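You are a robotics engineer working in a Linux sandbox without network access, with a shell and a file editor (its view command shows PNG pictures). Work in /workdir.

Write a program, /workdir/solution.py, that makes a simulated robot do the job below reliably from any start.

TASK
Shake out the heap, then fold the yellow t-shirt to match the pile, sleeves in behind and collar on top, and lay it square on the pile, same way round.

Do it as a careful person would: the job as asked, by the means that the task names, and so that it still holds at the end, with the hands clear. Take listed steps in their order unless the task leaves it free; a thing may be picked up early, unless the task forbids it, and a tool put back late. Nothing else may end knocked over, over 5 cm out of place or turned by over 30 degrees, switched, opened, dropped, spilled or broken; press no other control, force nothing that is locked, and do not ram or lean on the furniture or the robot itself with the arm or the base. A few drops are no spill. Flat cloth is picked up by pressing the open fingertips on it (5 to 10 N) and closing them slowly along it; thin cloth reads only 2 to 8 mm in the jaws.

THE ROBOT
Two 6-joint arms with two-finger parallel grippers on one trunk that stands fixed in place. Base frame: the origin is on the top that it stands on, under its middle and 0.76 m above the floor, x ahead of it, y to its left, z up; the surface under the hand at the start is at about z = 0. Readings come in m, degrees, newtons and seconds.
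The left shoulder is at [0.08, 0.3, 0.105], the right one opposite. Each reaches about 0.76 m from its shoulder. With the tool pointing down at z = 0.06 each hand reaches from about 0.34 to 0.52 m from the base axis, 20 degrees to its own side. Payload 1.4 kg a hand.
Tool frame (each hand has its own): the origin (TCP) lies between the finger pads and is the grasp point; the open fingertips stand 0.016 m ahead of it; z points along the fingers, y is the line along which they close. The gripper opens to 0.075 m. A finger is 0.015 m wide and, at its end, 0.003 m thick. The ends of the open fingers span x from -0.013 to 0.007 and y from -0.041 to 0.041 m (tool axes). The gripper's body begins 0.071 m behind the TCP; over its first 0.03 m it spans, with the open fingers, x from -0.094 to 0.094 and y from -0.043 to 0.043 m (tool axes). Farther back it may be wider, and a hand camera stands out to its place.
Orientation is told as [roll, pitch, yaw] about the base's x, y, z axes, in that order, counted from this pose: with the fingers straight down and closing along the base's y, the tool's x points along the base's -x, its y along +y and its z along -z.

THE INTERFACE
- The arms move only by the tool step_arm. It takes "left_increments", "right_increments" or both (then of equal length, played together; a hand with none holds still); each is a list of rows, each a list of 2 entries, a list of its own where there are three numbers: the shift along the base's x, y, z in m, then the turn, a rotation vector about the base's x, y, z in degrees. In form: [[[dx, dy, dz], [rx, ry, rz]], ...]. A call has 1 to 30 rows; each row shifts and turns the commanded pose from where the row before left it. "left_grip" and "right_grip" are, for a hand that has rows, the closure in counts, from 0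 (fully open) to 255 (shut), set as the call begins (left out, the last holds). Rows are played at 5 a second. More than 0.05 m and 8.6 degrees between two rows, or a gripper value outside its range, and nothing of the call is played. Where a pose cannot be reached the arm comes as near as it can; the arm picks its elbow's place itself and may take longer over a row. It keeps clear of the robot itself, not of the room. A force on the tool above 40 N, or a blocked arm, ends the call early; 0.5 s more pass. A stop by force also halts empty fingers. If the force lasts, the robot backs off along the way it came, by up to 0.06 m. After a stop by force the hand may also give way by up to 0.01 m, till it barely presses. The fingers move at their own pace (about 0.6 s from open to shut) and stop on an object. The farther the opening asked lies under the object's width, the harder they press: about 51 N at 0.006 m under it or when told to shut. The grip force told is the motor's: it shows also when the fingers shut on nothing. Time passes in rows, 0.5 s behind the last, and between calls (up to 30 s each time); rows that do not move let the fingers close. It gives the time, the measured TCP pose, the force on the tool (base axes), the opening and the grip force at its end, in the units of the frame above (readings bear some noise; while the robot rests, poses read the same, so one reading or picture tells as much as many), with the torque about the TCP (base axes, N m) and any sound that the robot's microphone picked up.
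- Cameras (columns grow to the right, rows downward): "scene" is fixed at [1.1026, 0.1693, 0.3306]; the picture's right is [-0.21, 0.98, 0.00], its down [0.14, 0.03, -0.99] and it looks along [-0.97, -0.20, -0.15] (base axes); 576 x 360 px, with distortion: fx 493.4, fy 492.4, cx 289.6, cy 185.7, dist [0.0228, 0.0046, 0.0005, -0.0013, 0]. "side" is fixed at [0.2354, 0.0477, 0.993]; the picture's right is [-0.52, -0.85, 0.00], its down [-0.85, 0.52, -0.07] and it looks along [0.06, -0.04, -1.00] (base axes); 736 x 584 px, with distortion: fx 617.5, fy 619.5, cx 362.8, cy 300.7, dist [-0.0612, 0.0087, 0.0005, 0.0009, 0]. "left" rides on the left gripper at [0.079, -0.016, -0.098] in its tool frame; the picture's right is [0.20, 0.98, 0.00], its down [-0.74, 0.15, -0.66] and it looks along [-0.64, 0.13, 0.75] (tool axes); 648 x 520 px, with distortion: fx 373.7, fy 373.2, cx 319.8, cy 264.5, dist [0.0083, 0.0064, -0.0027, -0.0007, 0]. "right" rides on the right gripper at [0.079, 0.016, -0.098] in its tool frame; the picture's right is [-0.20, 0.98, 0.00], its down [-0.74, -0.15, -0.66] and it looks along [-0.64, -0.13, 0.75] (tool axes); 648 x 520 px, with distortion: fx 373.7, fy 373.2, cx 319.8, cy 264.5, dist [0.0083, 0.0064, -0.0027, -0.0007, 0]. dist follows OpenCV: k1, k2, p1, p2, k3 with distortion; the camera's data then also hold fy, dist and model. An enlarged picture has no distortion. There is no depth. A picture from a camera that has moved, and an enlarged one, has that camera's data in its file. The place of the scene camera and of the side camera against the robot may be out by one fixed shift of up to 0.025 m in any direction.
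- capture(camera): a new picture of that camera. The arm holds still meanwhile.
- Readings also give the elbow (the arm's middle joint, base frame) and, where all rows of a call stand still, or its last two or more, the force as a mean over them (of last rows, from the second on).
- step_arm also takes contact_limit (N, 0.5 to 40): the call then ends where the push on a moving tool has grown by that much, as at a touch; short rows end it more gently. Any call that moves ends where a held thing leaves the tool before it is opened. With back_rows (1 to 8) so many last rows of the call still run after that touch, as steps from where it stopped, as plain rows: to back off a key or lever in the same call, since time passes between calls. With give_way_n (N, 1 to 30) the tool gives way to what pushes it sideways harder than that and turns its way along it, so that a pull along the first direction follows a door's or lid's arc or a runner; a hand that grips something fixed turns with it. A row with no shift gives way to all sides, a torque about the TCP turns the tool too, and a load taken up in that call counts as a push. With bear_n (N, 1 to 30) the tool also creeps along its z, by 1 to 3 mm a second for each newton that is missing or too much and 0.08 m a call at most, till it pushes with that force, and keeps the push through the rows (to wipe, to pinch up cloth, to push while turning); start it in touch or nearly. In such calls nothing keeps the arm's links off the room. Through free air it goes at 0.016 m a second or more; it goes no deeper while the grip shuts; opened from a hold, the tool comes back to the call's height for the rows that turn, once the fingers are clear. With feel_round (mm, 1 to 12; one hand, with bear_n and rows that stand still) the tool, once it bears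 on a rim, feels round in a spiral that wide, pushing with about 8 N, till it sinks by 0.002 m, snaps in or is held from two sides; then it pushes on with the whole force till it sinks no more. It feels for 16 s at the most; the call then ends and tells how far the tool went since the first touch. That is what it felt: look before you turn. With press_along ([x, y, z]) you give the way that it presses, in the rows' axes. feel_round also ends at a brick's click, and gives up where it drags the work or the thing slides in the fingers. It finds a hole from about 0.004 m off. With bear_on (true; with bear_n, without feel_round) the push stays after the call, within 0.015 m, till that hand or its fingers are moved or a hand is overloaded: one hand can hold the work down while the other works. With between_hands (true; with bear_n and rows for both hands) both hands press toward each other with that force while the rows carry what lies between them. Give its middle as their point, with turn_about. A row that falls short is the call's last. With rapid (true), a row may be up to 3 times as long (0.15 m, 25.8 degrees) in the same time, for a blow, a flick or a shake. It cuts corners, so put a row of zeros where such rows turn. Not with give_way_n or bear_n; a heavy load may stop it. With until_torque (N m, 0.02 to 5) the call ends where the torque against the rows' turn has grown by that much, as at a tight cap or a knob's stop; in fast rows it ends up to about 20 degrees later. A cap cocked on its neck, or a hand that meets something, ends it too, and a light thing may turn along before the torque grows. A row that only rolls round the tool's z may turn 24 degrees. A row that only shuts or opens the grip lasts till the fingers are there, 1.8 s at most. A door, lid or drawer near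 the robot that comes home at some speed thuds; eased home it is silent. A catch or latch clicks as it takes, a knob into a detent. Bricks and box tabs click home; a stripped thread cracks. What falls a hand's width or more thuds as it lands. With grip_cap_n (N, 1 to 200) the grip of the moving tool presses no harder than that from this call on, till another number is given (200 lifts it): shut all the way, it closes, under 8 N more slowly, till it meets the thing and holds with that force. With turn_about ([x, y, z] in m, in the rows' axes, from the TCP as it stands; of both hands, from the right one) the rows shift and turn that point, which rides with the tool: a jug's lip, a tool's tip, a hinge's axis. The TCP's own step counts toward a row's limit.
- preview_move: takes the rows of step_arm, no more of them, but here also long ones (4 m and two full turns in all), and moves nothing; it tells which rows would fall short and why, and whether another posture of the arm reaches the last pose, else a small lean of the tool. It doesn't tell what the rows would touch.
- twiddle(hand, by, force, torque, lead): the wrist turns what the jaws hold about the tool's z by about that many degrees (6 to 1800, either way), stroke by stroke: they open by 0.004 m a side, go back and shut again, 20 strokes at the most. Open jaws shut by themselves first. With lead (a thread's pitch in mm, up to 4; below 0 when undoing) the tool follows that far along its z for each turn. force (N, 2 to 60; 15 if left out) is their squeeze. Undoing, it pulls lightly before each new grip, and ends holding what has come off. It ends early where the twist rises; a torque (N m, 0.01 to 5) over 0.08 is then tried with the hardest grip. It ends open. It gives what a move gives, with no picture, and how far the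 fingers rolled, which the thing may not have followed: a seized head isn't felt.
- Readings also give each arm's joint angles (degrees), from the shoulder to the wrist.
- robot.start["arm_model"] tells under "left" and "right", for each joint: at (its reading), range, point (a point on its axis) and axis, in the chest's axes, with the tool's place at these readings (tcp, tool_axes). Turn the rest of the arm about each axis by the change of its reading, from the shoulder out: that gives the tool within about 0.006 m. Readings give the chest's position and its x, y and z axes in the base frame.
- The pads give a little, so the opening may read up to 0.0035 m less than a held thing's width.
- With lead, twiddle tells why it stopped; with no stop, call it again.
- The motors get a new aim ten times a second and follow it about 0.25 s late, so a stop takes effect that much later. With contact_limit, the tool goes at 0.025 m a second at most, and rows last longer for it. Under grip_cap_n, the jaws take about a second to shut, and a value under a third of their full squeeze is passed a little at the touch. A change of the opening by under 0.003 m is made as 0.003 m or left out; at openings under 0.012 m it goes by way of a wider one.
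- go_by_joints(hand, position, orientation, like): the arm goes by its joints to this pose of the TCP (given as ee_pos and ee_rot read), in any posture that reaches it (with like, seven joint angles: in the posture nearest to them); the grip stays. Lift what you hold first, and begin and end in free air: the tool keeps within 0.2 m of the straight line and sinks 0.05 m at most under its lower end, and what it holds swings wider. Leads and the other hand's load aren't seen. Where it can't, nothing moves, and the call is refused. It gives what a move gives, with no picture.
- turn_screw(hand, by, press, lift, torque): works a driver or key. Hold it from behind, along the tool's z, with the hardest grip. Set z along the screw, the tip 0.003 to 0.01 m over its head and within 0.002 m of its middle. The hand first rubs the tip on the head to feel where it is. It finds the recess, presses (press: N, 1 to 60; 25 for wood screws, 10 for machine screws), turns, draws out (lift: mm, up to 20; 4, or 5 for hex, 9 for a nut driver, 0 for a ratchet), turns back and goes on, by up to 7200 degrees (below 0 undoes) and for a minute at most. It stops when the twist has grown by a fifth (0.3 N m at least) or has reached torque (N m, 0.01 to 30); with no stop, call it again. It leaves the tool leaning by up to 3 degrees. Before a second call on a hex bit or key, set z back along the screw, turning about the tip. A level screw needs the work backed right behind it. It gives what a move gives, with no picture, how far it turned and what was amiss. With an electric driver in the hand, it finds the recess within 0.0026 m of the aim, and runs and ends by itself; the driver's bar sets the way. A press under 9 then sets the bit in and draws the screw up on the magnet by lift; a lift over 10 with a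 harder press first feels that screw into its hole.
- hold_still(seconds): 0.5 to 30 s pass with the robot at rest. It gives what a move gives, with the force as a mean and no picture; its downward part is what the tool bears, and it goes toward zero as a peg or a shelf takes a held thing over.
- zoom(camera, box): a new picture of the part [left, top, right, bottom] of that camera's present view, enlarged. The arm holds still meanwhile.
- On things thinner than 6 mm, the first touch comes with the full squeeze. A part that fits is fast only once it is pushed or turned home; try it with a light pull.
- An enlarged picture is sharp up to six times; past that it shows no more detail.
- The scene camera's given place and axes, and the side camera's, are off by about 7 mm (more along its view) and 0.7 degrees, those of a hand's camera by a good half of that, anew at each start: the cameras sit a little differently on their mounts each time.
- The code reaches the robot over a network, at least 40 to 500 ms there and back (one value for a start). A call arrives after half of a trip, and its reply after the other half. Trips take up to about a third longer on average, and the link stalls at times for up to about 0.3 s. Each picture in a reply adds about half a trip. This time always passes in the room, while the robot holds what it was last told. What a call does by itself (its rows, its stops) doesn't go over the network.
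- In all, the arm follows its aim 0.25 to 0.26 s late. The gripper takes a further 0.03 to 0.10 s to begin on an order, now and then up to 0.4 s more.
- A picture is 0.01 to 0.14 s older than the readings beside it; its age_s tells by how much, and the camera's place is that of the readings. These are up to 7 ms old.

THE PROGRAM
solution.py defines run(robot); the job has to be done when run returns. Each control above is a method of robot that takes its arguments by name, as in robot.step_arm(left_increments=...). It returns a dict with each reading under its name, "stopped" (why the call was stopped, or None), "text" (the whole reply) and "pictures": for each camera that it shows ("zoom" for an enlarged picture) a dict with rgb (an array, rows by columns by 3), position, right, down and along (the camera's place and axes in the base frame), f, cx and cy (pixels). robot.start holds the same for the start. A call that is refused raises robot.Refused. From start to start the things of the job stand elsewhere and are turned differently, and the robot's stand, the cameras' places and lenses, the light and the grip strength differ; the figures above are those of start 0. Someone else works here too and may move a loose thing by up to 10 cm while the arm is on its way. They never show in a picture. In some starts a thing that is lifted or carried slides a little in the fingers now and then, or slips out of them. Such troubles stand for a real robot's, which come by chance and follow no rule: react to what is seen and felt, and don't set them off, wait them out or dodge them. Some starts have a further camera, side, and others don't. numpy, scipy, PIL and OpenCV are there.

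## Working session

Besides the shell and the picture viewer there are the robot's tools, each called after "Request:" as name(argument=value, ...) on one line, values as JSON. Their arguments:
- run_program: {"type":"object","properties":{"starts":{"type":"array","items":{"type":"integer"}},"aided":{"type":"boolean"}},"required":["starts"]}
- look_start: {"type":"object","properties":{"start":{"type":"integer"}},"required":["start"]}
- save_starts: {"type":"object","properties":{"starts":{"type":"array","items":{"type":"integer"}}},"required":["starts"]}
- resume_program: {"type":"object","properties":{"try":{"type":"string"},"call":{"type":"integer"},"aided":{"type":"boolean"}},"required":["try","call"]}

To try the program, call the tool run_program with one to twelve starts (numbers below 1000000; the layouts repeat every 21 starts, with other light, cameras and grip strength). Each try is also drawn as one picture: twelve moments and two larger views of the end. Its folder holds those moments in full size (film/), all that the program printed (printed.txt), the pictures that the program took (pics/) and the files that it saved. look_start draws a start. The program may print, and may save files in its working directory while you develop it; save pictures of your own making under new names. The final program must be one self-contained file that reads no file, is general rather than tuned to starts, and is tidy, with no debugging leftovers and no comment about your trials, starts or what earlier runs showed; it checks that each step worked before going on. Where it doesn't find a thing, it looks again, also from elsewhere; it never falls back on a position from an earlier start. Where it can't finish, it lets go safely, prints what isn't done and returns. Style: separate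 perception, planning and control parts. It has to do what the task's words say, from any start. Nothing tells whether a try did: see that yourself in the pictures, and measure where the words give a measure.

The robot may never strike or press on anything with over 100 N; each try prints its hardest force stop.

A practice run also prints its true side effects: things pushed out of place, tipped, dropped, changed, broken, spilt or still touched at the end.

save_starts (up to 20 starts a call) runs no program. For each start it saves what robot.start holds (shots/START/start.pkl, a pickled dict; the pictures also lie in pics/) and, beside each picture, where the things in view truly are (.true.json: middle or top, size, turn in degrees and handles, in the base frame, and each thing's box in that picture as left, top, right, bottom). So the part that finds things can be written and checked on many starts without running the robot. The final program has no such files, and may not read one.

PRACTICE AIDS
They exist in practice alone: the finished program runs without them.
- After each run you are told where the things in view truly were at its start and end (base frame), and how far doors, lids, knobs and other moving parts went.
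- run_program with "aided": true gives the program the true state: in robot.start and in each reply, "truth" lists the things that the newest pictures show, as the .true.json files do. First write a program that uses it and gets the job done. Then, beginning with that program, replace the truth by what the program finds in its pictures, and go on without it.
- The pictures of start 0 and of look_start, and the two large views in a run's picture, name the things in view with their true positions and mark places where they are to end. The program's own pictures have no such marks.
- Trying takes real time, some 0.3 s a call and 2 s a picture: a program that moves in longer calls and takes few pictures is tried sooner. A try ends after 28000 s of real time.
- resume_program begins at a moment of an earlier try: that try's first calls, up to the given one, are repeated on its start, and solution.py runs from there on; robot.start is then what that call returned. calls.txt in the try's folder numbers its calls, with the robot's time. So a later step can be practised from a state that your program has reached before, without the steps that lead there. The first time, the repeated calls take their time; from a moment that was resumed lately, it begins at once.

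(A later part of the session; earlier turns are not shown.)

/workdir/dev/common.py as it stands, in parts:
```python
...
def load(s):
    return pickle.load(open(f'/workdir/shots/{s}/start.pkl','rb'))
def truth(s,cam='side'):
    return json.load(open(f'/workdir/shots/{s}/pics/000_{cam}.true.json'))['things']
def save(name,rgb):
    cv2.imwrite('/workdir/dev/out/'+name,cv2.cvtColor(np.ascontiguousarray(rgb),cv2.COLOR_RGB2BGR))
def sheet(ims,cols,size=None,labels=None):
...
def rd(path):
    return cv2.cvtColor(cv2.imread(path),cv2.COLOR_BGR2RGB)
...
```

View /workdir/dev/out/a.png

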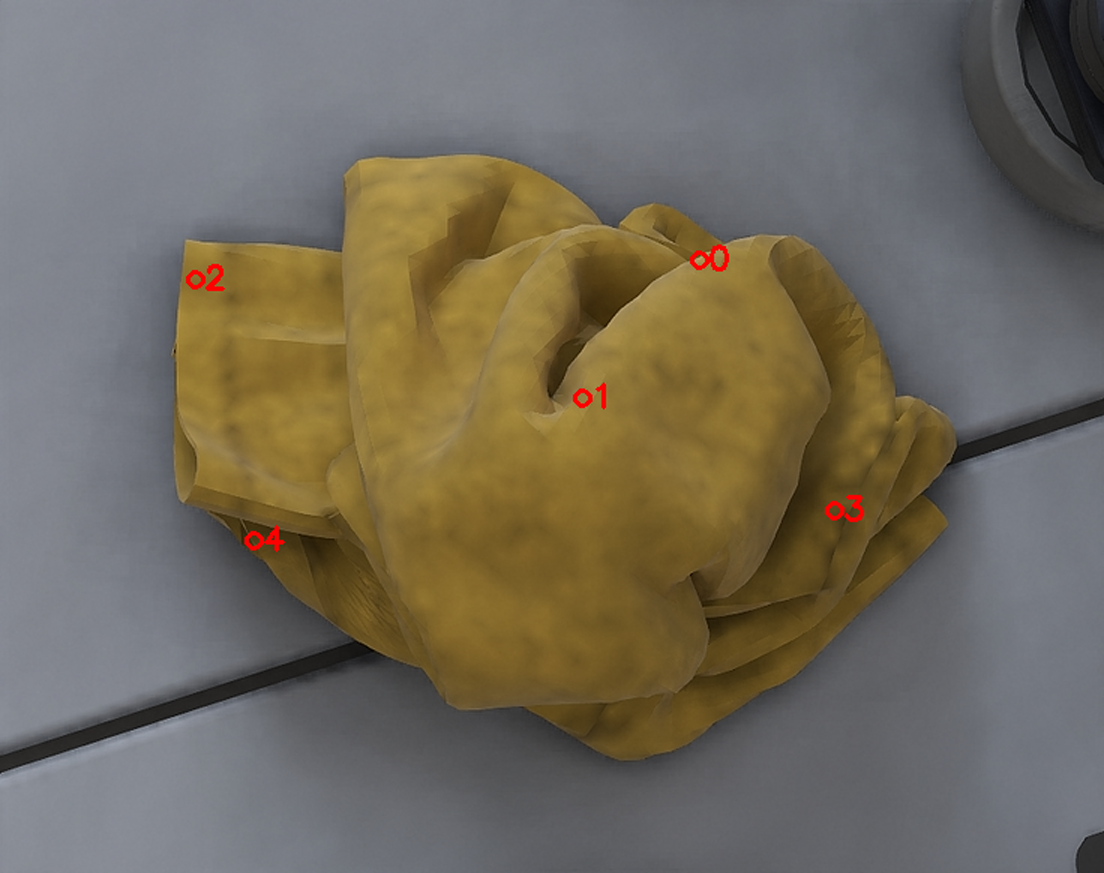

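View /workdir/dev/out/b.png

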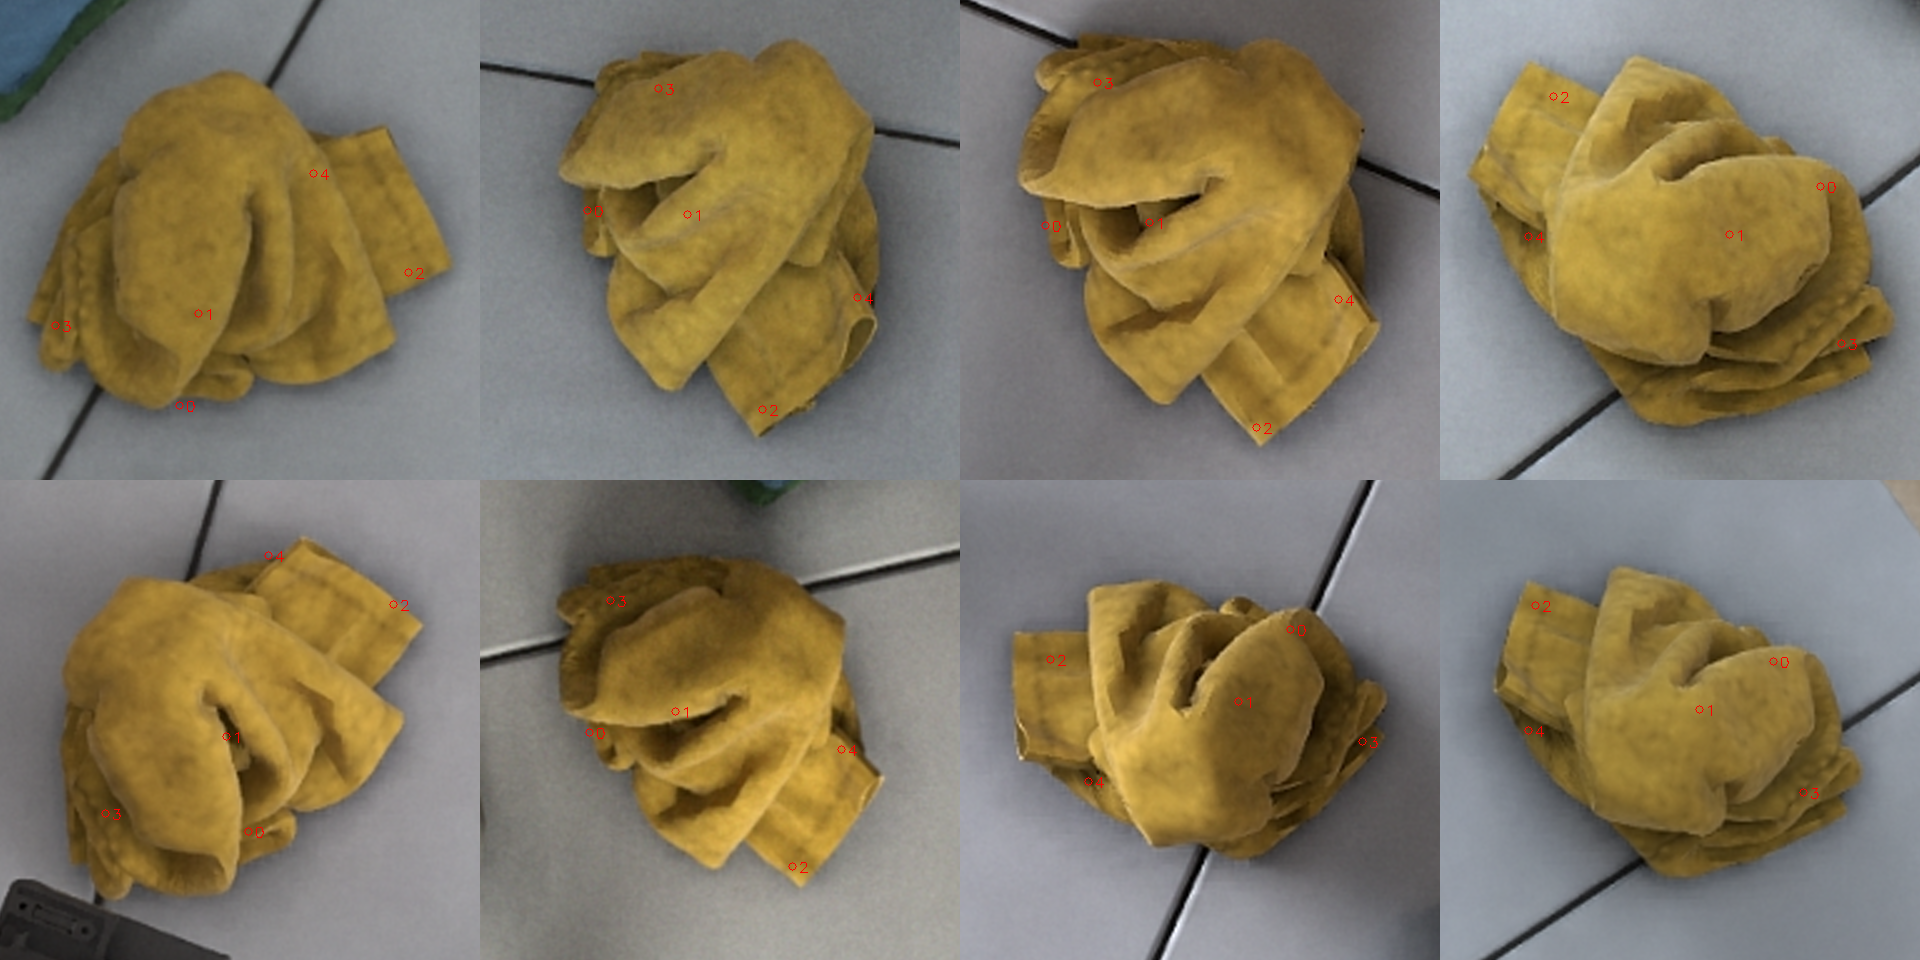

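```bash
cd /workdir/dev; cat > base1.py <<'EOF'
import time, math, numpy as np, cv2
from scipy.spatial.transform import Rotation as Rot
A=np.array
DOWN=np.diag([-1.,1,-1])
BASE={'left':A([0.06,0.3]),'right':A([0.06,-0.3])}
OTHER={'left':'right','right':'left'}; SIDE={'left':1,'right':-1}
def Rz(a):
    c,s=math.cos(math.radians(a)),math.sin(math.radians(a)); return A([[c,-s,0],[s,c,0],[0,0,1]])
def Ry(a):
    c,s=math.cos(math.radians(a)),math.sin(math.radians(a)); return A([[c,0,s],[0,1,0],[-s,0,c]])
def ori(heading=0,tilt=0,roll=0): return Rz(heading)@Ry(-tilt)@Rz(roll)@DOWN
def rot_of(rpy): return Rot.from_euler('xyz',rpy,degrees=True).as_matrix()@DOWN
def ang(v): return math.degrees(math.atan2(v[1],v[0]))
def wrap(a): return (a+180)%360-180
def unit(a): return A([math.cos(math.radians(a)),math.sin(math.radians(a))])
def P3(xy,z): return A([xy[0],xy[1],z])
TIP=A([-0.003,0,0.016])
def ik(hand,tip,R):
    W=tip-R@(TIP+A([0.044,0,0.1663]))
    d=W[:2]-BASE[hand]; q1=ang(d); r=math.hypot(*d)
    L=Rz(-q1)@R; z=L[:,2]
    q6=math.degrees(math.asin(max(-1,min(1,z[1])))); pitch=math.degrees(math.atan2(-z[2],z[0]))
    Q=(Ry(pitch)@Rz(q6)).T@L
    q7=wrap(math.degrees(math.atan2(Q[2,1],Q[1,1])))
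    a=math.radians(pitch); u=r-0.074*math.cos(a)-0.02; v=W[2]+0.074*math.sin(a)-0.105
    l1,l2=0.264,0.2522
    c=(u*u+v*v-l1*l1-l2*l2)/(2*l1*l2)
    if abs(c)>1 or r<0.07: return None
    e=math.acos(c); q2=math.degrees(math.atan2(u,v)-math.atan2(l2*math.sin(e),l1+l2*math.cos(e)))
    q4=math.degrees(e)+13.75
    return A([q1,q2,q4,pitch+90-q2-q4,q6,q7])
LIM=A([[-140,140],[-80,118],[28,170],[-88,88],[-88,88],[-118,118]])
def margin(hand,p,R):
    q=ik(hand,p,R)
    return -99 if q is None else min((q-LIM[:,0]).min(),(LIM[:,1]-q).min())
def bearing(hand,p): return ang(p[:2]-BASE[hand])
def lean(hand,p,R):
    b=bearing(hand,p); best=None
    for e in range(0,141,2):
        Q=Rz(b)@Ry(-e)@Rz(-b)@R; m=margin(hand,p,Q)
        if m>=3: return Q
        if best is None or m>best[0]: best=(m,Q)
    print('   !! unreachable',hand,np.round(p,3),best[0])
    return best[1]
def grasp_pose(hand,p,closing,tol=0):
    """closing: direction of the jaws' line; returns the orientation with level fingertips"""
    best=None
    for dv in range(-tol,tol+1,5) if tol else [0]:
        for h in (closing+90+dv,closing-90+dv):
            for t in range(-40,41,2):
                R=ori(h,t)
                if min(margin(hand,p,R),margin(hand,p+A([0,0,0.03]),R))>=4:
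                    cost=abs(t)+0.5*abs(dv)+0.1*abs(wrap(h-bearing(hand,p)))
                    if best is None or cost<best[0]: best=(cost,R,h,t)
    if best is None: return None
    print('   grasp pose',hand,np.round(p,3),'heading %.0f tilt %.0f'%(wrap(best[2]),best[3]))
    return best[1]
def counts(w): return int(round(255*(1-w/0.075)))
ZERO=[[0,0,0],[0,0,0]]
class Bot:
    def __init__(s,robot):
        s.r=robot; s.last=robot.start; s.t0=time.time(); s.n=0; s.truth={}; s.note(robot.start)
    def note(s,r):
        for t in r.get('truth') or []: s.truth[t['name']]=t
    def pose(s,h):
        R=rot_of(s.last[h+'_ee_rot']); return A(s.last[h+'_ee_pos'])+R@TIP,R
    def log(s,tag,hands):
        l=s.last; s.n+=1
        print('[%d] %-8s t=%.1f wall=%.0f'%(s.n,tag,l['time_s'],time.time()-s.t0),l['stopped'] or '',end=' ')
        for h in hands:
            print('|',h[0],np.round(s.pose(h)[0],3).tolist(),l[h+'_ee_rot'],'F',l[h+'_wrist_force'],'w',l[h+'_grip_width'],end=' ')
        extra=[x for x in l['text'].split('\n') if not x.startswith(('time_s','left_','right_','chest','left joints','right joints'))]
        print(extra or '',flush=True)
    def step(s,rows,tag='step',**kw):
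        n=len(next(iter(rows.values())))
        for i in range(0,n,30):
            s.last=s.r.step_arm(**{h+'_increments':r[i:i+30] for h,r in rows.items()},**kw); s.log(tag,rows)
    def cap(s,cam):
        r=s.r.capture(camera=cam); s.n+=1; s.note(r); return r['pictures'][cam]
    def shirt(s,cam='side'):
        s.cap(cam); y=s.truth['yellow t-shirt']; print('   TRUTH H',y['own_corners'][:2],'S',y['own_corners'][2:],'neck',y['neck'],'c',y['centre'],'top',y['top_z'],'open',y['lies_open'],flush=True); return y
    def path(s,ways,step=0.045,turn=8.0,hold=0,tag='go',**kw):
        """ways: hand -> list of (tip, R or None)"""
        cur={h:s.pose(h) for h in ways}; rows={h:[] for h in ways}
        k=3 if kw.get('rapid') else 1
        for i in range(len(next(iter(ways.values())))):
            seg={}
            for h in ways:
                p,R=ways[h][i]; p=A(p,float)
                if R is None: R=ori(bearing(h,p))
                R=lean(h,p,R); p0,R0=cur[h]
                seg[h]=(p0,R0,p-p0,Rot.from_matrix(R@R0.T).as_rotvec())
            n=max(1,max(max(math.ceil(np.linalg.norm(d)/step),math.ceil(math.degrees(np.linalg.norm(w))/turn)) for _,_,d,w in seg.values()))
            for j in range(1,n+1):
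                nxt={h:(p0+d*j/n,lean(h,p0+d*j/n,Rot.from_rotvec(w*j/n).as_matrix()@R0)) for h,(p0,R0,d,w) in seg.items()}
                inc={h:((nxt[h][0]-nxt[h][1]@TIP)-(cur[h][0]-cur[h][1]@TIP),Rot.from_matrix(nxt[h][1]@cur[h][1].T).as_rotvec(degrees=True)) for h in ways}
                m=max(1,max(max(math.ceil(np.linalg.norm(d)/(0.0495*k)),math.ceil(np.linalg.norm(w)/(8.5*k))) for d,w in inc.values()))
                for h,(d,w) in inc.items(): rows[h]+=[[(d/m).tolist(),(w/m).tolist()]]*m
                cur=nxt
        for h in rows: rows[h]+=[ZERO]*hold
        s.step(rows,tag,**kw)
    def go(s,left=None,right=None,**kw):
        s.path({h:[t] for h,t in (('left',left),('right',right)) if t is not None},**kw)
    def pinch(s,targets,opening=0.04,force=6,slow=False,above=0.05):
        """targets: hand -> (tip,R)"""
        up=A([0,0,above])
        s.path({h:[(p+up,R),(p+A([0,0,0.008]),R)] for h,(p,R) in targets.items()},tag='over',**{h+'_grip':counts(opening) for h in targets})
        s.step({h:[ZERO]*5 for h in targets},'bear',bear_n=force)
        if slow:
            s.step({h:[ZERO]*6 for h in targets},'slow',bear_n=force,grip_cap_n=7,**{h+'_grip':255 for h in targets})
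            s.step({h:[ZERO]*2 for h in targets},'shut',grip_cap_n=200,**{h+'_grip':255 for h in targets})
        else:
            s.step({h:[ZERO]*4 for h in targets},'shut',bear_n=force,**{h+'_grip':255 for h in targets})
    def shake(s,hands,vec,n=2,**kw):
        v=A(vec,float); rows=[]
        for i in range(n): rows+=[[v.tolist(),[0,0,0]],ZERO,[(-v).tolist(),[0,0,0]],ZERO]
        s.step({h:rows for h in hands},'shake',rapid=True,**kw)
def park(h): return (A([0.27,0.40*SIDE[h],0.30]),ori(25*SIDE[h],50))
EOF
python3 -c "
from base1 import *
for z in (0.5,0.55,0.6,0.65,0.7,0.75,0.8):
  for r in (0.25,0.3,0.35,0.4,0.45,0.5):
    p=A([0.06+r,0.3,z]); R=lean('left',p,DOWN); print(z,r,np.round(ik('left',p,R)) if ik('left',p,R) is not None else None, 'tilt %.0f'%math.degrees(math.acos(-R[2,2])))
"
cd ..; cat dev/base1.py > solution.py; cat >> solution.py <<'EOF'
def run(robot):
    b=Bot(robot); print('epoch',time.time())
    y=b.truth['yellow t-shirt']; c=A(y['centre']); S=A(y['own_corners'][2])
    var={205:0,204:1,229:2,313:3,336:4,346:5}[round(c[0]*1000)]
    axis=ang(S[:2]-c[:2])+22
    h='right' if var in (0,1,2,5) else 'left'
    p=P3(S[:2]+0.008*unit(axis+100),0.0)
    R=grasp_pose(h,p,axis+90 if var%2==0 else axis,tol=20)
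    b.path({h:[(P3(b.pose(h)[0],0.2),None),(P3(p,0.13),R)],OTHER[h]:[(P3(b.pose(OTHER[h])[0],0.2),None),park(OTHER[h])]})
    b.cap(h)
    b.pinch({h:(p,R)},opening=[0.04,0.04,0.03,0.04,0.03,0.05][var],slow=var in (2,3))
    b.cap(h)
    top=A([0.33,0.0,0.68]) if var<3 else A([0.27,0.0,0.68])
    b.path({h:[(P3(p,0.10),R),(P3((p+top)/2,0.4),None),(top,None)]},tag='lift')
    b.shirt('scene')
    b.shake([h],[0,0,-0.14] if var%2==0 else [0.0,0.12*SIDE[h],-0.05],n=2)
    b.shirt('scene'); b.cap('side')
    print('epoch',time.time())
EOF
```

```text
0.5 0.25 [  0. -12.  38.  81.   0.   0.] tilt 74
0.5 0.3 [ 0. -5. 35. 76.  0.  0.] tilt 74
0.5 0.35 [ 0. -1. 38. 68.  0.  0.] tilt 76
0.5 0.4 [ 0.  5. 35. 62.  0.  0.] tilt 78
0.5 0.45 [ 0. 10. 38. 51.  0.  0.] tilt 82
0.5 0.5 [ 0. 16. 35. 43.  0.  0.] tilt 86
0.55 0.25 [  0. -15.  38.  70.   0.   0.] tilt 86
0.55 0.3 [ 0. -9. 38. 65.  0.  0.] tilt 86
0.55 0.35 [ 0. -0. 32. 62.  0.  0.] tilt 86
0.55 0.4 [ 0.  1. 41. 48.  0.  0.] tilt 90
0.55 0.45 [ 0.  9. 35. 43.  0.  0.] tilt 92
0.55 0.5 [ 0. 17. 32. 35.  0.  0.] tilt 96
0.6 0.25 [  0. -39.  91.   8.   0.   0.] tilt 120
0.6 0.3 [ 0. -7. 32. 58.  0.  0.] tilt 96
0.6 0.35 [ 0. -4. 38. 48.  0.  0.] tilt 98
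0.6 0.4 [ 0.  2. 37. 40.  0.  0.] tilt 100
0.6 0.45 [ 0.  7. 40. 29.  0.  0.] tilt 104
0.6 0.5 [ 0. 15. 36. 21.  0.  0.] tilt 108
0.65 0.25 [  0. -30.  71.  18.   0.   0.] tilt 120
0.65 0.3 [ 0. -9. 37. 44.  0.  0.] tilt 108
0.65 0.35 [ 0. -0. 31. 41.  0.  0.] tilt 108
0.65 0.4 [ 0.  2. 39. 26.  0.  0.] tilt 112
0.65 0.45 [ 0.  9. 39. 16.  0.  0.] tilt 116
0.65 0.5 [ 0. 17. 38.  4.  0.  0.] tilt 122
0.7 0.25 [  0. -14.  40.  34.   0.   0.] tilt 120
0.7 0.3 [ 0. -8. 39. 29.  0.  0.] tilt 120
0.7 0.35 [ 0.  1. 32. 27.  0.  0.] tilt 120
0.7 0.4 [ 0.  6. 36. 14.  0.  0.] tilt 124
0.7 0.45 [ 0. 13. 36.  0.  0.  0.] tilt 130
   !! unreachable left [0.56 0.3  0.7 ] 1.8992727103877556
0.7 0.5 [  0.  26.  30. -16.   0.   0.] tilt 140
0.75 0.25 [  0. -11.  39.  20.   0.   0.] tilt 132
0.75 0.3 [ 0. -3. 34. 17.  0.  0.] tilt 132
0.75 0.35 [ 0.  5. 31. 10.  0.  0.] tilt 134
0.75 0.4 [ 0. 12. 32. -4.  0.  0.] tilt 140
   !! unreachable left [0.51 0.3  0.75] -99
0.75 0.45 None tilt 0
   !! unreachable left [0.56 0.3  0.75] -99
0.75 0.5 None tilt 0
   !! unreachable left [0.31 0.3  0.8 ] -99
0.8 0.25 None tilt 0
   !! unreachable left [0.36 0.3  0.8 ] -99
0.8 0.3 None tilt 0
   !! unreachable left [0.41 0.3  0.8 ] -99
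0.8 0.35 None tilt 0
   !! unreachable left [0.46 0.3  0.8 ] -99
0.8 0.4 None tilt 0
   !! unreachable left [0.51 0.3  0.8 ] -99
0.8 0.45 None tilt 0
   !! unreachable left [0.56 0.3  0.8 ] -99
0.8 0.5 None tilt 0
```

```bash
cd /workdir; sed -i 's/top=A(\[0.33,0.0,0.68\]) if var<3 else A(\[0.27,0.0,0.68\])/top=A([0.33,0.0,0.66]) if var<3 else A([0.27,0.0,0.66])/' solution.py; cat > dev/fake.py <<'EOF'
"""kinematic stand-in for the robot: checks rows and catches slips in the code"""
import sys, importlib.util, numpy as np
sys.path.insert(0,'/workdir/dev')
from common import *
from scipy.spatial.transform import Rotation as Rot
class Fake:
    class Refused(Exception): pass
    def __init__(s,n):
        s.start=load(n); s.start['truth']=truth(n)+truth(n,'scene'); s.st=dict(s.start); s.st['text']=''
    def step_arm(s,**k):
        f=3 if k.get('rapid') else 1; st=dict(s.st); lens=set()
        for h in ('left','right'):
            rows=k.get(h+'_increments')
            if rows is None: continue
            assert 1<=len(rows)<=30; lens.add(len(rows))
            p=np.array(st[h+'_ee_pos']); R=Rot.from_euler('xyz',st[h+'_ee_rot'],degrees=True)
            for d,w in rows:
                assert np.linalg.norm(d)<=0.05*f and np.linalg.norm(w)<=8.6*f,(d,w)
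                p=p+d; R=Rot.from_rotvec(w,degrees=True)*R
            st[h+'_ee_pos']=p.round(4).tolist(); st[h+'_ee_rot']=R.as_euler('xyz',degrees=True).round(1).tolist()
            if h+'_grip' in k: st[h+'_grip_width']=round(max(0.004,0.075*(1-k[h+'_grip']/255)),4)
        assert len(lens)==1
        st['time_s']+=lens.pop()*0.2+0.8; s.st=st; return st
    def capture(s,camera): s.st['time_s']+=0.3; return s.st
    def zoom(s,camera,box):
        r=dict(s.st); r['pictures']={'zoom':s.st['pictures'][camera]}; return r
if __name__=='__main__':
    sp=importlib.util.spec_from_file_location('sol','/workdir/solution.py'); m=importlib.util.module_from_spec(sp); sp.loader.exec_module(m)
    for n in sys.argv[1:]: print('=== start',n); m.run(Fake(int(n)))
EOF
python3 dev/fake.py 2 4 5 0 17 18 2>&1 | grep -E "===|grasp|!!|Error|shake" | cut -c1-200
```

```text
=== start 2
   grasp pose right [ 0.261 -0.02   0.   ] heading 141 tilt 0
[9] shake    t=18.7 wall=0  | r [0.33, -0.0, 0.66] [-180.0, -66.0, -132.0] F [-0.9, 0.0, -0.1] w 0.004 ['']
=== start 4
   grasp pose right [ 0.235 -0.061  0.   ] heading 36 tilt 0
[9] shake    t=15.3 wall=0  | r [0.33, -0.0, 0.66] [180.0, -66.0, -132.0] F [-0.3, 0.1, 0.6] w 0.004 ['']
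=== start 5
   grasp pose right [ 0.272 -0.049  0.   ] heading 133 tilt 0
[10] shake    t=20.1 wall=0  | r [0.33, -0.0, 0.66] [-180.0, -66.0, -132.0] F [-0.7, 0.2, -0.1] w 0.004 ['']
=== start 0
   grasp pose left [0.213 0.02  0.   ] heading -82 tilt 0
[10] shake    t=17.9 wall=0  | l [0.27, -0.0, 0.66] [-180.0, -68.0, 125.0] F [-0.3, 0.5, 0.2] w 0.004 ['']
=== start 17
   grasp pose left [0.234 0.006 0.   ] heading 17 tilt 0
[9] shake    t=16.5 wall=0  | l [0.27, -0.0, 0.66] [-180.0, -68.0, 125.0] F [0.2, -0.1, 0.5] w 0.004 ['']
=== start 18
   grasp pose right [0.267 0.049 0.   ] heading 69 tilt 0
[9] shake    t=15.7 wall=0  | r [0.27, 0.0, 0.66] [180.0, -68.0, -125.0] F [0.2, -0.8, -0.2] w 0.004 ['']
```

Request:
run_program(starts=[2,4,5,0,17,18], aided=true)

```text
start 2: the program ran to its end; ended at 20 s after 11 calls; force stops 0; side effects: child tee is still touched; picture: runs/004_start2/film.png
truly, at the start (base frame, m): yellow t-shirt middle [0.205, 0.066, 0.033], its own corners (two of the hem, then the upper outer ends) [[0.131, 0.049, 0.002], [0.182, 0.064, 0.001], [0.257, -0.027, 0.001], [0.139, 0.129, 0.001]], the middle of its top edge [0.284, 0.045, 0.003], 19% lying open; folded blue t-shirt middle [0.339, 0.272, 0.031], turned -100.0 degrees; folded green t-shirt middle [0.336, 0.259, 0.01], turned -102.0 degrees; glass middle [0.635, 0.228, 0.045], turned -174.0 degrees; water carafe middle [0.66, 0.378, 0.105], turned 180.0 degrees; orange middle [0.57, 0.563, 0.038], turned -177.0 degrees; fruit bowl middle [0.605, 0.553, 0.036], turned -180.0 degrees; apple middle [0.642, 0.554, 0.037], turned -179.0 degrees
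truly, at the end (base frame, m): yellow t-shirt middle [0.342, 0.018, 0.423], its own corners (two of the hem, then the upper outer ends) [[0.343, -0.041, 0.202], [0.38, -0.039, 0.353], [0.324, -0.006, 0.637], [0.346, 0.073, 0.233]], the middle of its top edge [0.264, -0.008, 0.46], 10% lying open; folded blue t-shirt middle [0.339, 0.272, 0.031], turned -100.0 degrees; folded green t-shirt middle [0.336, 0.259, 0.01], turned -102.0 degrees; orange middle [0.57, 0.563, 0.038], turned -177.0 degrees
epoch 1798375493.6286736
   grasp pose right [ 0.261 -0.02   0.   ] heading 141 tilt 0
[1] go       t=4.9 wall=6  | r [0.261, -0.02, 0.13] [0.1, -0.2, 140.9] F [-2.6, -5.9, -2.7] w 0.0751 | l [0.269, 0.399, 0.299] [-0.2, -49.8, 24.8] F [1.7, -2.3, 3.0] w 0.0751 
[3] over     t=6.4 wall=16  | r [0.262, -0.018, 0.01] [-0.4, -0.2, 141.0] F [-0.7, -1.2, 2.5] w 0.0401 
[4] bear     t=8.0 wall=41  | r [0.263, -0.017, 0.004] [-0.6, -0.2, 141.1] F [0.2, 0.7, 7.1] w 0.0398 
[5] shut     t=10.7 wall=77  | r [0.267, -0.013, 0.004] [-2.5, 0.1, 141.7] F [-0.4, 0.2, 7.0] w 0.0044 
[7] lift     t=16.4 wall=147  | r [0.325, -0.001, 0.639] [-177.9, -67.3, -131.0] F [1.5, 1.7, 7.2] w 0.0041 
   TRUTH H [[0.328, -0.055, 0.206], [0.402, -0.01, 0.355]] S [[0.321, -0.004, 0.633], [0.325, 0.064, 0.234]] neck [0.251, -0.003, 0.466] c [0.334, 0.016, 0.424] top 0.657 open 0.11
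[9] shake    t=19.5 wall=172  | r [0.326, -0.003, 0.641] [-177.8, -66.6, -131.2] F [-0.5, -0.3, -3.4] w 0.0041 
   TRUTH H [[0.316, -0.077, 0.208], [0.378, -0.046, 0.353]] S [[0.324, -0.006, 0.637], [0.311, 0.047, 0.231]] neck [0.265, -0.033, 0.466] c [0.328, 0.004, 0.423] top 0.657 open 0.1
epoch 1798375670.2901602

start 4: the program ran to its end; ended at 14 s after 11 calls; force stops 0; side effects: child tee is still touched; picture: runs/004_start4/film.png
truly, at the start (base frame, m): yellow t-shirt middle [0.204, 0.036, 0.033], its own corners (two of the hem, then the upper outer ends) [[0.127, 0.039, 0.002], [0.181, 0.04, 0.001], [0.229, -0.067, 0.001], [0.157, 0.115, 0.001]], the middle of its top edge [0.274, -0.005, 0.003], 19% lying open; folded blue t-shirt middle [0.324, 0.264, 0.031], turned -67.0 degrees; folded green t-shirt middle [0.326, 0.256, 0.01], turned -70.0 degrees; glass middle [0.616, 0.263, 0.045], turned -170.0 degrees; water carafe middle [0.66, 0.378, 0.105], turned 180.0 degrees; orange middle [0.57, 0.563, 0.038], turned -177.0 degrees; fruit bowl middle [0.605, 0.553, 0.036], turned -180.0 degrees; apple middle [0.642, 0.554, 0.037], turned -179.0 degrees
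truly, at the end (base frame, m): yellow t-shirt middle [0.337, 0.061, 0.385], its own corners (two of the hem, then the upper outer ends) [[0.362, 0.076, 0.166], [0.317, 0.106, 0.338], [0.362, 0.0, 0.61], [0.312, 0.162, 0.194]], the middle of its top edge [0.424, 0.07, 0.406], 15% lying open; folded blue t-shirt middle [0.324, 0.264, 0.031], turned -67.0 degrees; folded green t-shirt middle [0.326, 0.256, 0.01], turned -70.0 degrees; orange middle [0.57, 0.563, 0.038], turned -177.0 degrees
epoch 1798375494.1855307
   grasp pose right [ 0.235 -0.061  0.   ] heading 36 tilt 0
[1] go       t=2.6 wall=5  | r [0.234, -0.062, 0.129] [-0.3, -0.1, 35.6] F [-3.9, -6.3, -3.4] w 0.075 | l [0.272, 0.401, 0.299] [0.3, -49.6, 24.9] F [0.3, 0.2, 0.3] w 0.075 
[3] over     t=3.9 wall=12  | r [0.237, -0.061, 0.011] [0.0, -0.4, 35.5] F [0.2, 0.5, 2.9] w 0.0399 
[4] bear     t=5.4 wall=31  | r [0.236, -0.061, 0.004] [0.0, -0.3, 35.6] F [0.9, 0.3, 5.4] w 0.0399 
[5] shut     t=7.4 wall=57  | r [0.233, -0.058, 0.003] [1.4, -0.3, 35.6] F [1.1, 2.0, 8.3] w 0.0018 
[7] lift     t=11.6 wall=103  | r [0.333, -0.001, 0.64] [179.6, -68.2, -132.8] F [-1.1, -2.8, -9.1] w 0.0018 
   TRUTH H [[0.361, -0.039, 0.173], [0.355, 0.036, 0.327]] S [[0.357, -0.005, 0.611], [0.356, 0.103, 0.196]] neck [0.422, -0.016, 0.407] c [0.353, 0.02, 0.387] top 0.639 open 0.11
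[9] shake    t=13.9 wall=133  | r [0.336, 0.001, 0.639] [179.1, -68.1, -132.7] F [0.5, -0.2, -2.8] w 0.0018 
   TRUTH H [[0.336, -0.012, 0.159], [0.314, 0.07, 0.327]] S [[0.363, 0.0, 0.61], [0.308, 0.096, 0.177]] neck [0.421, 0.082, 0.408] c [0.331, 0.03, 0.382] top 0.638 open 0.14
epoch 1798375631.7577484

start 5: the program ran to its end; ended at 22 s after 12 calls; force stops 0; side effects: child tee is still touched; picture: runs/004_start5/film.png
truly, at the start (base frame, m): yellow t-shirt middle [0.229, 0.043, 0.033], its own corners (two of the hem, then the upper outer ends) [[0.153, 0.037, 0.002], [0.206, 0.045, 0.001], [0.267, -0.055, 0.001], [0.172, 0.115, 0.001]], the middle of its top edge [0.304, 0.012, 0.003], 18% lying open; folded blue t-shirt middle [0.299, 0.301, 0.031], turned -70.0 degrees; folded green t-shirt middle [0.301, 0.296, 0.01], turned -73.0 degrees; water carafe middle [0.66, 0.378, 0.105], turned 180.0 degrees; glass middle [0.657, 0.221, 0.045], turned -178.0 degrees; orange middle [0.57, 0.563, 0.038], turned -177.0 degrees; fruit bowl middle [0.605, 0.553, 0.036], turned -180.0 degrees; apple middle [0.642, 0.554, 0.037], turned -179.0 degrees
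truly, at the end (base frame, m): yellow t-shirt middle [0.342, 0.031, 0.399], its own corners (two of the hem, then the upper outer ends) [[0.369, -0.037, 0.182], [0.406, 0.009, 0.338], [0.321, 0.015, 0.638], [0.344, 0.08, 0.203]], the middle of its top edge [0.257, 0.027, 0.429], 10% lying open; folded blue t-shirt middle [0.299, 0.301, 0.031], turned -70.0 degrees; folded green t-shirt middle [0.301, 0.296, 0.01], turned -73.0 degrees; orange middle [0.57, 0.563, 0.038], turned -177.0 degrees
epoch 1798375494.0896611
   grasp pose right [ 0.272 -0.049  0.   ] heading 133 tilt 0
[1] go       t=4.8 wall=8  | r [0.273, -0.049, 0.131] [-0.2, -0.3, 133.0] F [-3.0, -3.7, -3.0] w 0.075 | l [0.27, 0.399, 0.298] [0.4, -49.4, 24.9] F [1.0, -1.2, -1.0] w 0.075 
[3] over     t=6.3 wall=17  | r [0.272, -0.046, 0.009] [-0.4, -0.1, 133.1] F [-0.1, -1.0, 2.7] w 0.0299 
[4] bear     t=8.0 wall=39  | r [0.273, -0.046, 0.005] [-0.5, -0.1, 133.1] F [0.3, 0.1, 6.9] w 0.0299 
[5] slow     t=11.3 wall=83  | r [0.278, -0.043, 0.004] [-2.3, 0.5, 133.2] F [-0.4, 0.9, 9.4] w 0.0053 
[6] shut     t=12.3 wall=96  | r [0.278, -0.043, 0.004] [-2.3, 0.5, 133.2] F [0.0, 0.7, 8.0] w 0.0053 
[8] lift     t=18.1 wall=160  | r [0.324, -0.001, 0.639] [-176.8, -66.9, -132.6] F [-1.2, -0.3, -0.7] w 0.0046 
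   TRUTH H [[0.307, -0.044, 0.186], [0.331, -0.041, 0.335]] S [[0.323, 0.006, 0.637], [0.375, 0.075, 0.207]] neck [0.264, 0.026, 0.429] c [0.343, 0.021, 0.4] top 0.648 open 0.1
[10] shake    t=21.2 wall=185  | r [0.322, 0.009, 0.639] [-177.3, -66.9, -131.7] F [-2.6, -2.7, -9.5] w 0.0044 
   TRUTH H [[0.334, -0.07, 0.186], [0.387, 0.003, 0.334]] S [[0.321, 0.015, 0.638], [0.298, 0.049, 0.201]] neck [0.244, 0.02, 0.435] c [0.321, 0.016, 0.399] top 0.648 open 0.1
epoch 1798375684.9025342

start 0: the program ran to its end; ended at 24 s after 12 calls; force stops 0; side effects: child tee is still touched; picture: runs/004_start0/film.png
truly, at the start (base frame, m): yellow t-shirt middle [0.313, 0.003, 0.033], its own corners (two of the hem, then the upper outer ends) [[0.352, 0.069, 0.002], [0.328, 0.021, 0.001], [0.21, 0.028, 0.001], [0.405, 0.008, 0.001]], the middle of its top edge [0.245, -0.041, 0.003], 19% lying open; folded blue t-shirt middle [0.313, -0.337, 0.031], turned 136.0 degrees; folded green t-shirt middle [0.307, -0.33, 0.01], turned 133.0 degrees; orange middle [0.349, -0.659, 0.038], turned 48.0 degrees; glass middle [0.074, -0.478, 0.045], turned 34.0 degrees; water carafe middle [0.154, -0.593, 0.105], turned 45.0 degrees; fruit bowl middle [0.317, -0.677, 0.036], turned 45.0 degrees; apple middle [0.291, -0.704, 0.037], turned 46.0 degrees
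truly, at the end (base frame, m): yellow t-shirt middle [0.26, -0.026, 0.41], its own corners (two of the hem, then the upper outer ends) [[0.198, -0.032, 0.194], [0.301, -0.053, 0.362], [0.235, -0.018, 0.64], [0.321, -0.048, 0.209]], the middle of its top edge [0.223, -0.057, 0.419], 9% lying open; folded blue t-shirt middle [0.313, -0.337, 0.031], turned 136.0 degrees; folded green t-shirt middle [0.307, -0.33, 0.01], turned 133.0 degrees; water carafe middle [0.154, -0.593, 0.105], turned 45.0 degrees; glass middle [0.074, -0.478, 0.045], turned 34.0 degrees; orange middle [0.349, -0.659, 0.038], turned 48.0 degrees; fruit bowl middle [0.317, -0.677, 0.036], turned 45.0 degrees; apple middle [0.291, -0.704, 0.037], turned 46.0 degrees
epoch 1798375494.3315544
   grasp pose left [0.213 0.02  0.   ] heading -82 tilt 0
[1] go       t=3.7 wall=7  | l [0.214, 0.022, 0.13] [0.3, -0.2, -81.2] F [-0.2, -1.1, -0.2] w 0.0749 | r [0.269, -0.399, 0.299] [0.2, -49.6, -25.4] F [1.7, 2.9, 1.4] w 0.0749 
[3] over     t=5.9 wall=16  | l [0.212, 0.019, 0.011] [0.0, -0.1, -81.9] F [1.8, -5.0, 2.1] w 0.04 
[4] bear     t=7.8 wall=39  | l [0.212, 0.019, 0.006] [0.1, -0.2, -82.1] F [0.4, -1.1, 6.3] w 0.04 
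[5] slow     t=12.2 wall=88  | l [0.217, 0.02, 0.006] [1.4, -0.4, -82.4] F [0.6, -1.5, 8.5] w 0.0065 
[6] shut     t=13.5 wall=102  | l [0.217, 0.02, 0.006] [1.4, -0.4, -82.4] F [1.5, -0.3, 7.3] w 0.0065 
[8] lift     t=18.9 wall=159  | l [0.263, -0.002, 0.638] [-179.0, -69.8, 122.0] F [0.6, -3.0, 6.2] w 0.0026 
   TRUTH H [[0.229, 0.028, 0.206], [0.189, -0.045, 0.368]] S [[0.23, -0.013, 0.643], [0.291, -0.07, 0.22]] neck [0.181, -0.016, 0.433] c [0.254, -0.015, 0.42] top 0.668 open 0.11
[10] shake    t=22.3 wall=189  | l [0.27, -0.01, 0.628] [179.6, -71.6, 123.3] F [-1.0, 1.0, -8.6] w 0.0026 
   TRUTH H [[0.224, -0.086, 0.2], [0.293, -0.087, 0.37]] S [[0.235, -0.018, 0.64], [0.341, -0.105, 0.221]] neck [0.225, -0.059, 0.418] c [0.27, -0.049, 0.414] top 0.663 open 0.11
epoch 1798375693.5597215

start 17: the program ran to its end; ended at 16 s after 11 calls; force stops 0; side effects: child tee is still touched; picture: runs/004_start17/film.png
truly, at the start (base frame, m): yellow t-shirt middle [0.336, 0.003, 0.033], its own corners (two of the hem, then the upper outer ends) [[0.365, 0.073, 0.002], [0.347, 0.023, 0.001], [0.23, 0.013, 0.001], [0.426, 0.02, 0.001]], the middle of its top edge [0.274, -0.05, 0.003], 19% lying open; folded blue t-shirt middle [0.359, -0.322, 0.031], turned 149.0 degrees; folded green t-shirt middle [0.356, -0.322, 0.01], turned 146.0 degrees; glass middle [0.164, -0.49, 0.045], turned 48.0 degrees
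truly, at the end (base frame, m): yellow t-shirt middle [0.255, -0.02, 0.436], its own corners (two of the hem, then the upper outer ends) [[0.191, -0.05, 0.224], [0.236, -0.088, 0.375], [0.258, -0.011, 0.655], [0.281, -0.078, 0.241]], the middle of its top edge [0.297, 0.04, 0.463], 10% lying open; water carafe middle [0.225, -0.593, 0.105], turned 45.0 degrees; glass middle [0.164, -0.49, 0.045], turned 48.0 degrees; folded blue t-shirt middle [0.359, -0.322, 0.031], turned 149.0 degrees; folded green t-shirt middle [0.356, -0.322, 0.01], turned 146.0 degrees; orange middle [0.419, -0.659, 0.038], turned 48.0 degrees; fruit bowl middle [0.387, -0.677, 0.036], turned 45.0 degrees; apple middle [0.362, -0.704, 0.037], turned 46.0 degrees
epoch 1798375491.482948
   grasp pose left [0.234 0.006 0.   ] heading 17 tilt 0
[1] go       t=2.8 wall=5  | l [0.233, 0.007, 0.128] [0.1, -0.2, 16.2] F [-1.0, 1.0, 0.5] w 0.075 | r [0.269, -0.4, 0.3] [-0.5, -49.7, -25.1] F [1.0, 0.8, 2.5] w 0.075 
[3] over     t=4.1 wall=13  | l [0.234, 0.002, 0.013] [-0.7, 0.0, 16.8] F [0.7, -1.7, 2.6] w 0.0298 
[4] bear     t=5.7 wall=35  | l [0.234, 0.002, 0.005] [-0.9, 0.0, 16.8] F [0.2, -1.2, 5.1] w 0.0298 
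[5] shut     t=7.5 wall=62  | l [0.234, 0.001, 0.005] [-1.2, 0.2, 16.8] F [0.9, -1.5, 7.3] w 0.0034 
[7] lift     t=12.9 wall=131  | l [0.27, 0.002, 0.641] [-177.0, -69.5, 123.4] F [-0.5, 2.3, -6.7] w 0.003 
   TRUTH H [[0.21, -0.078, 0.221], [0.281, -0.083, 0.37]] S [[0.259, -0.003, 0.644], [0.305, -0.053, 0.233]] neck [0.28, 0.058, 0.458] c [0.258, -0.016, 0.429] top 0.663 open 0.11
[9] shake    t=16.0 wall=160  | l [0.267, -0.003, 0.649] [-177.9, -68.6, 124.1] F [-0.6, 0.9, -3.4] w 0.003 
   TRUTH H [[0.182, -0.044, 0.225], [0.229, -0.083, 0.374]] S [[0.258, -0.011, 0.655], [0.279, -0.069, 0.239]] neck [0.286, 0.045, 0.463] c [0.252, -0.016, 0.436] top 0.672 open 0.1
epoch 1798375656.015094

start 18: the program ran to its end; ended at 15 s after 11 calls; force stops 0; side effects: child tee is still touched; picture: runs/004_start18/film.png
truly, at the start (base frame, m): yellow t-shirt middle [0.346, -0.015, 0.033], its own corners (two of the hem, then the upper outer ends) [[0.412, 0.024, 0.002], [0.367, -0.006, 0.001], [0.268, 0.057, 0.001], [0.429, -0.055, 0.001]], the middle of its top edge [0.265, -0.02, 0.003], 19% lying open; folded blue t-shirt middle [0.426, -0.307, 0.031], turned 126.0 degrees; folded green t-shirt middle [0.419, -0.295, 0.01], turned 123.0 degrees; glass middle [0.142, -0.511, 0.045], turned 28.0 degrees; water carafe middle [0.225, -0.593, 0.105], turned 45.0 degrees
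truly, at the end (base frame, m): yellow t-shirt middle [0.292, 0.066, 0.387], its own corners (two of the hem, then the upper outer ends) [[0.264, 0.152, 0.174], [0.243, 0.055, 0.311], [0.258, 0.01, 0.639], [0.278, 0.091, 0.19]], the middle of its top edge [0.313, -0.028, 0.411], 13% lying open
epoch 1798375492.931661
   grasp pose right [0.267 0.049 0.   ] heading 69 tilt 0
[1] go       t=3.2 wall=6  | r [0.268, 0.052, 0.131] [-1.7, -8.2, 69.2] F [2.4, 5.3, 1.7] w 0.0751 | l [0.27, 0.399, 0.3] [0.3, -50.0, 24.8] F [-0.2, -2.6, -1.6] w 0.0751 
[3] over     t=4.4 wall=16  | r [0.266, 0.049, 0.011] [0.0, -0.1, 69.4] F [-0.6, -0.8, 1.9] w 0.05 
[4] bear     t=6.0 wall=35  | r [0.266, 0.049, 0.007] [0.0, -0.1, 69.4] F [1.4, 3.3, 6.5] w 0.05 
[5] shut     t=8.2 wall=63  | r [0.268, 0.047, 0.006] [-0.7, -0.4, 69.6] F [1.2, 1.0, 7.5] w 0.0038 
[7] lift     t=12.6 wall=112  | r [0.268, 0.004, 0.635] [-179.0, -70.2, -124.4] F [-2.6, -0.8, -7.3] w 0.0038 
   TRUTH H [[0.22, 0.023, 0.168], [0.258, -0.023, 0.313]] S [[0.257, 0.004, 0.642], [0.298, -0.02, 0.196]] neck [0.205, 0.003, 0.43] c [0.276, 0.01, 0.386] top 0.652 open 0.09
[9] shake    t=15.1 wall=144  | r [0.268, 0.01, 0.63] [-179.8, -69.9, -123.8] F [0.2, -2.2, -7.4] w 0.0038 
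   TRUTH H [[0.236, 0.061, 0.158], [0.221, 0.021, 0.312]] S [[0.258, 0.01, 0.639], [0.248, 0.034, 0.184]] neck [0.306, -0.026, 0.413] c [0.276, 0.03, 0.381] top 0.648 open 0.1
epoch 1798375641.0837884
```

```bash
cd /workdir/dev; ls ../runs/004_start2/pics/*.png; python3 -c "
from common import *
import glob
ims=[]
for s in (2,4,5,0,17,18):
    R=f'/workdir/runs/004_start{s}/pics/'
    f=sorted(glob.glob(R+'*.png'))[4:]
    ims+=[rd(f[0]),rd(f[1]),rd(f[3]),rd(f[4])]
save('a.png',sheet(ims,4,(420,320)))
"
```

```text
../runs/004_start2/pics/000_left.png
../runs/004_start2/pics/000_right.png
../runs/004_start2/pics/000_scene.png
../runs/004_start2/pics/000_side.png
../runs/004_start2/pics/002_right.png
../runs/004_start2/pics/008_right.png
../runs/004_start2/pics/011_scene.png
../runs/004_start2/pics/013_scene.png
../runs/004_start2/pics/014_side.png
```

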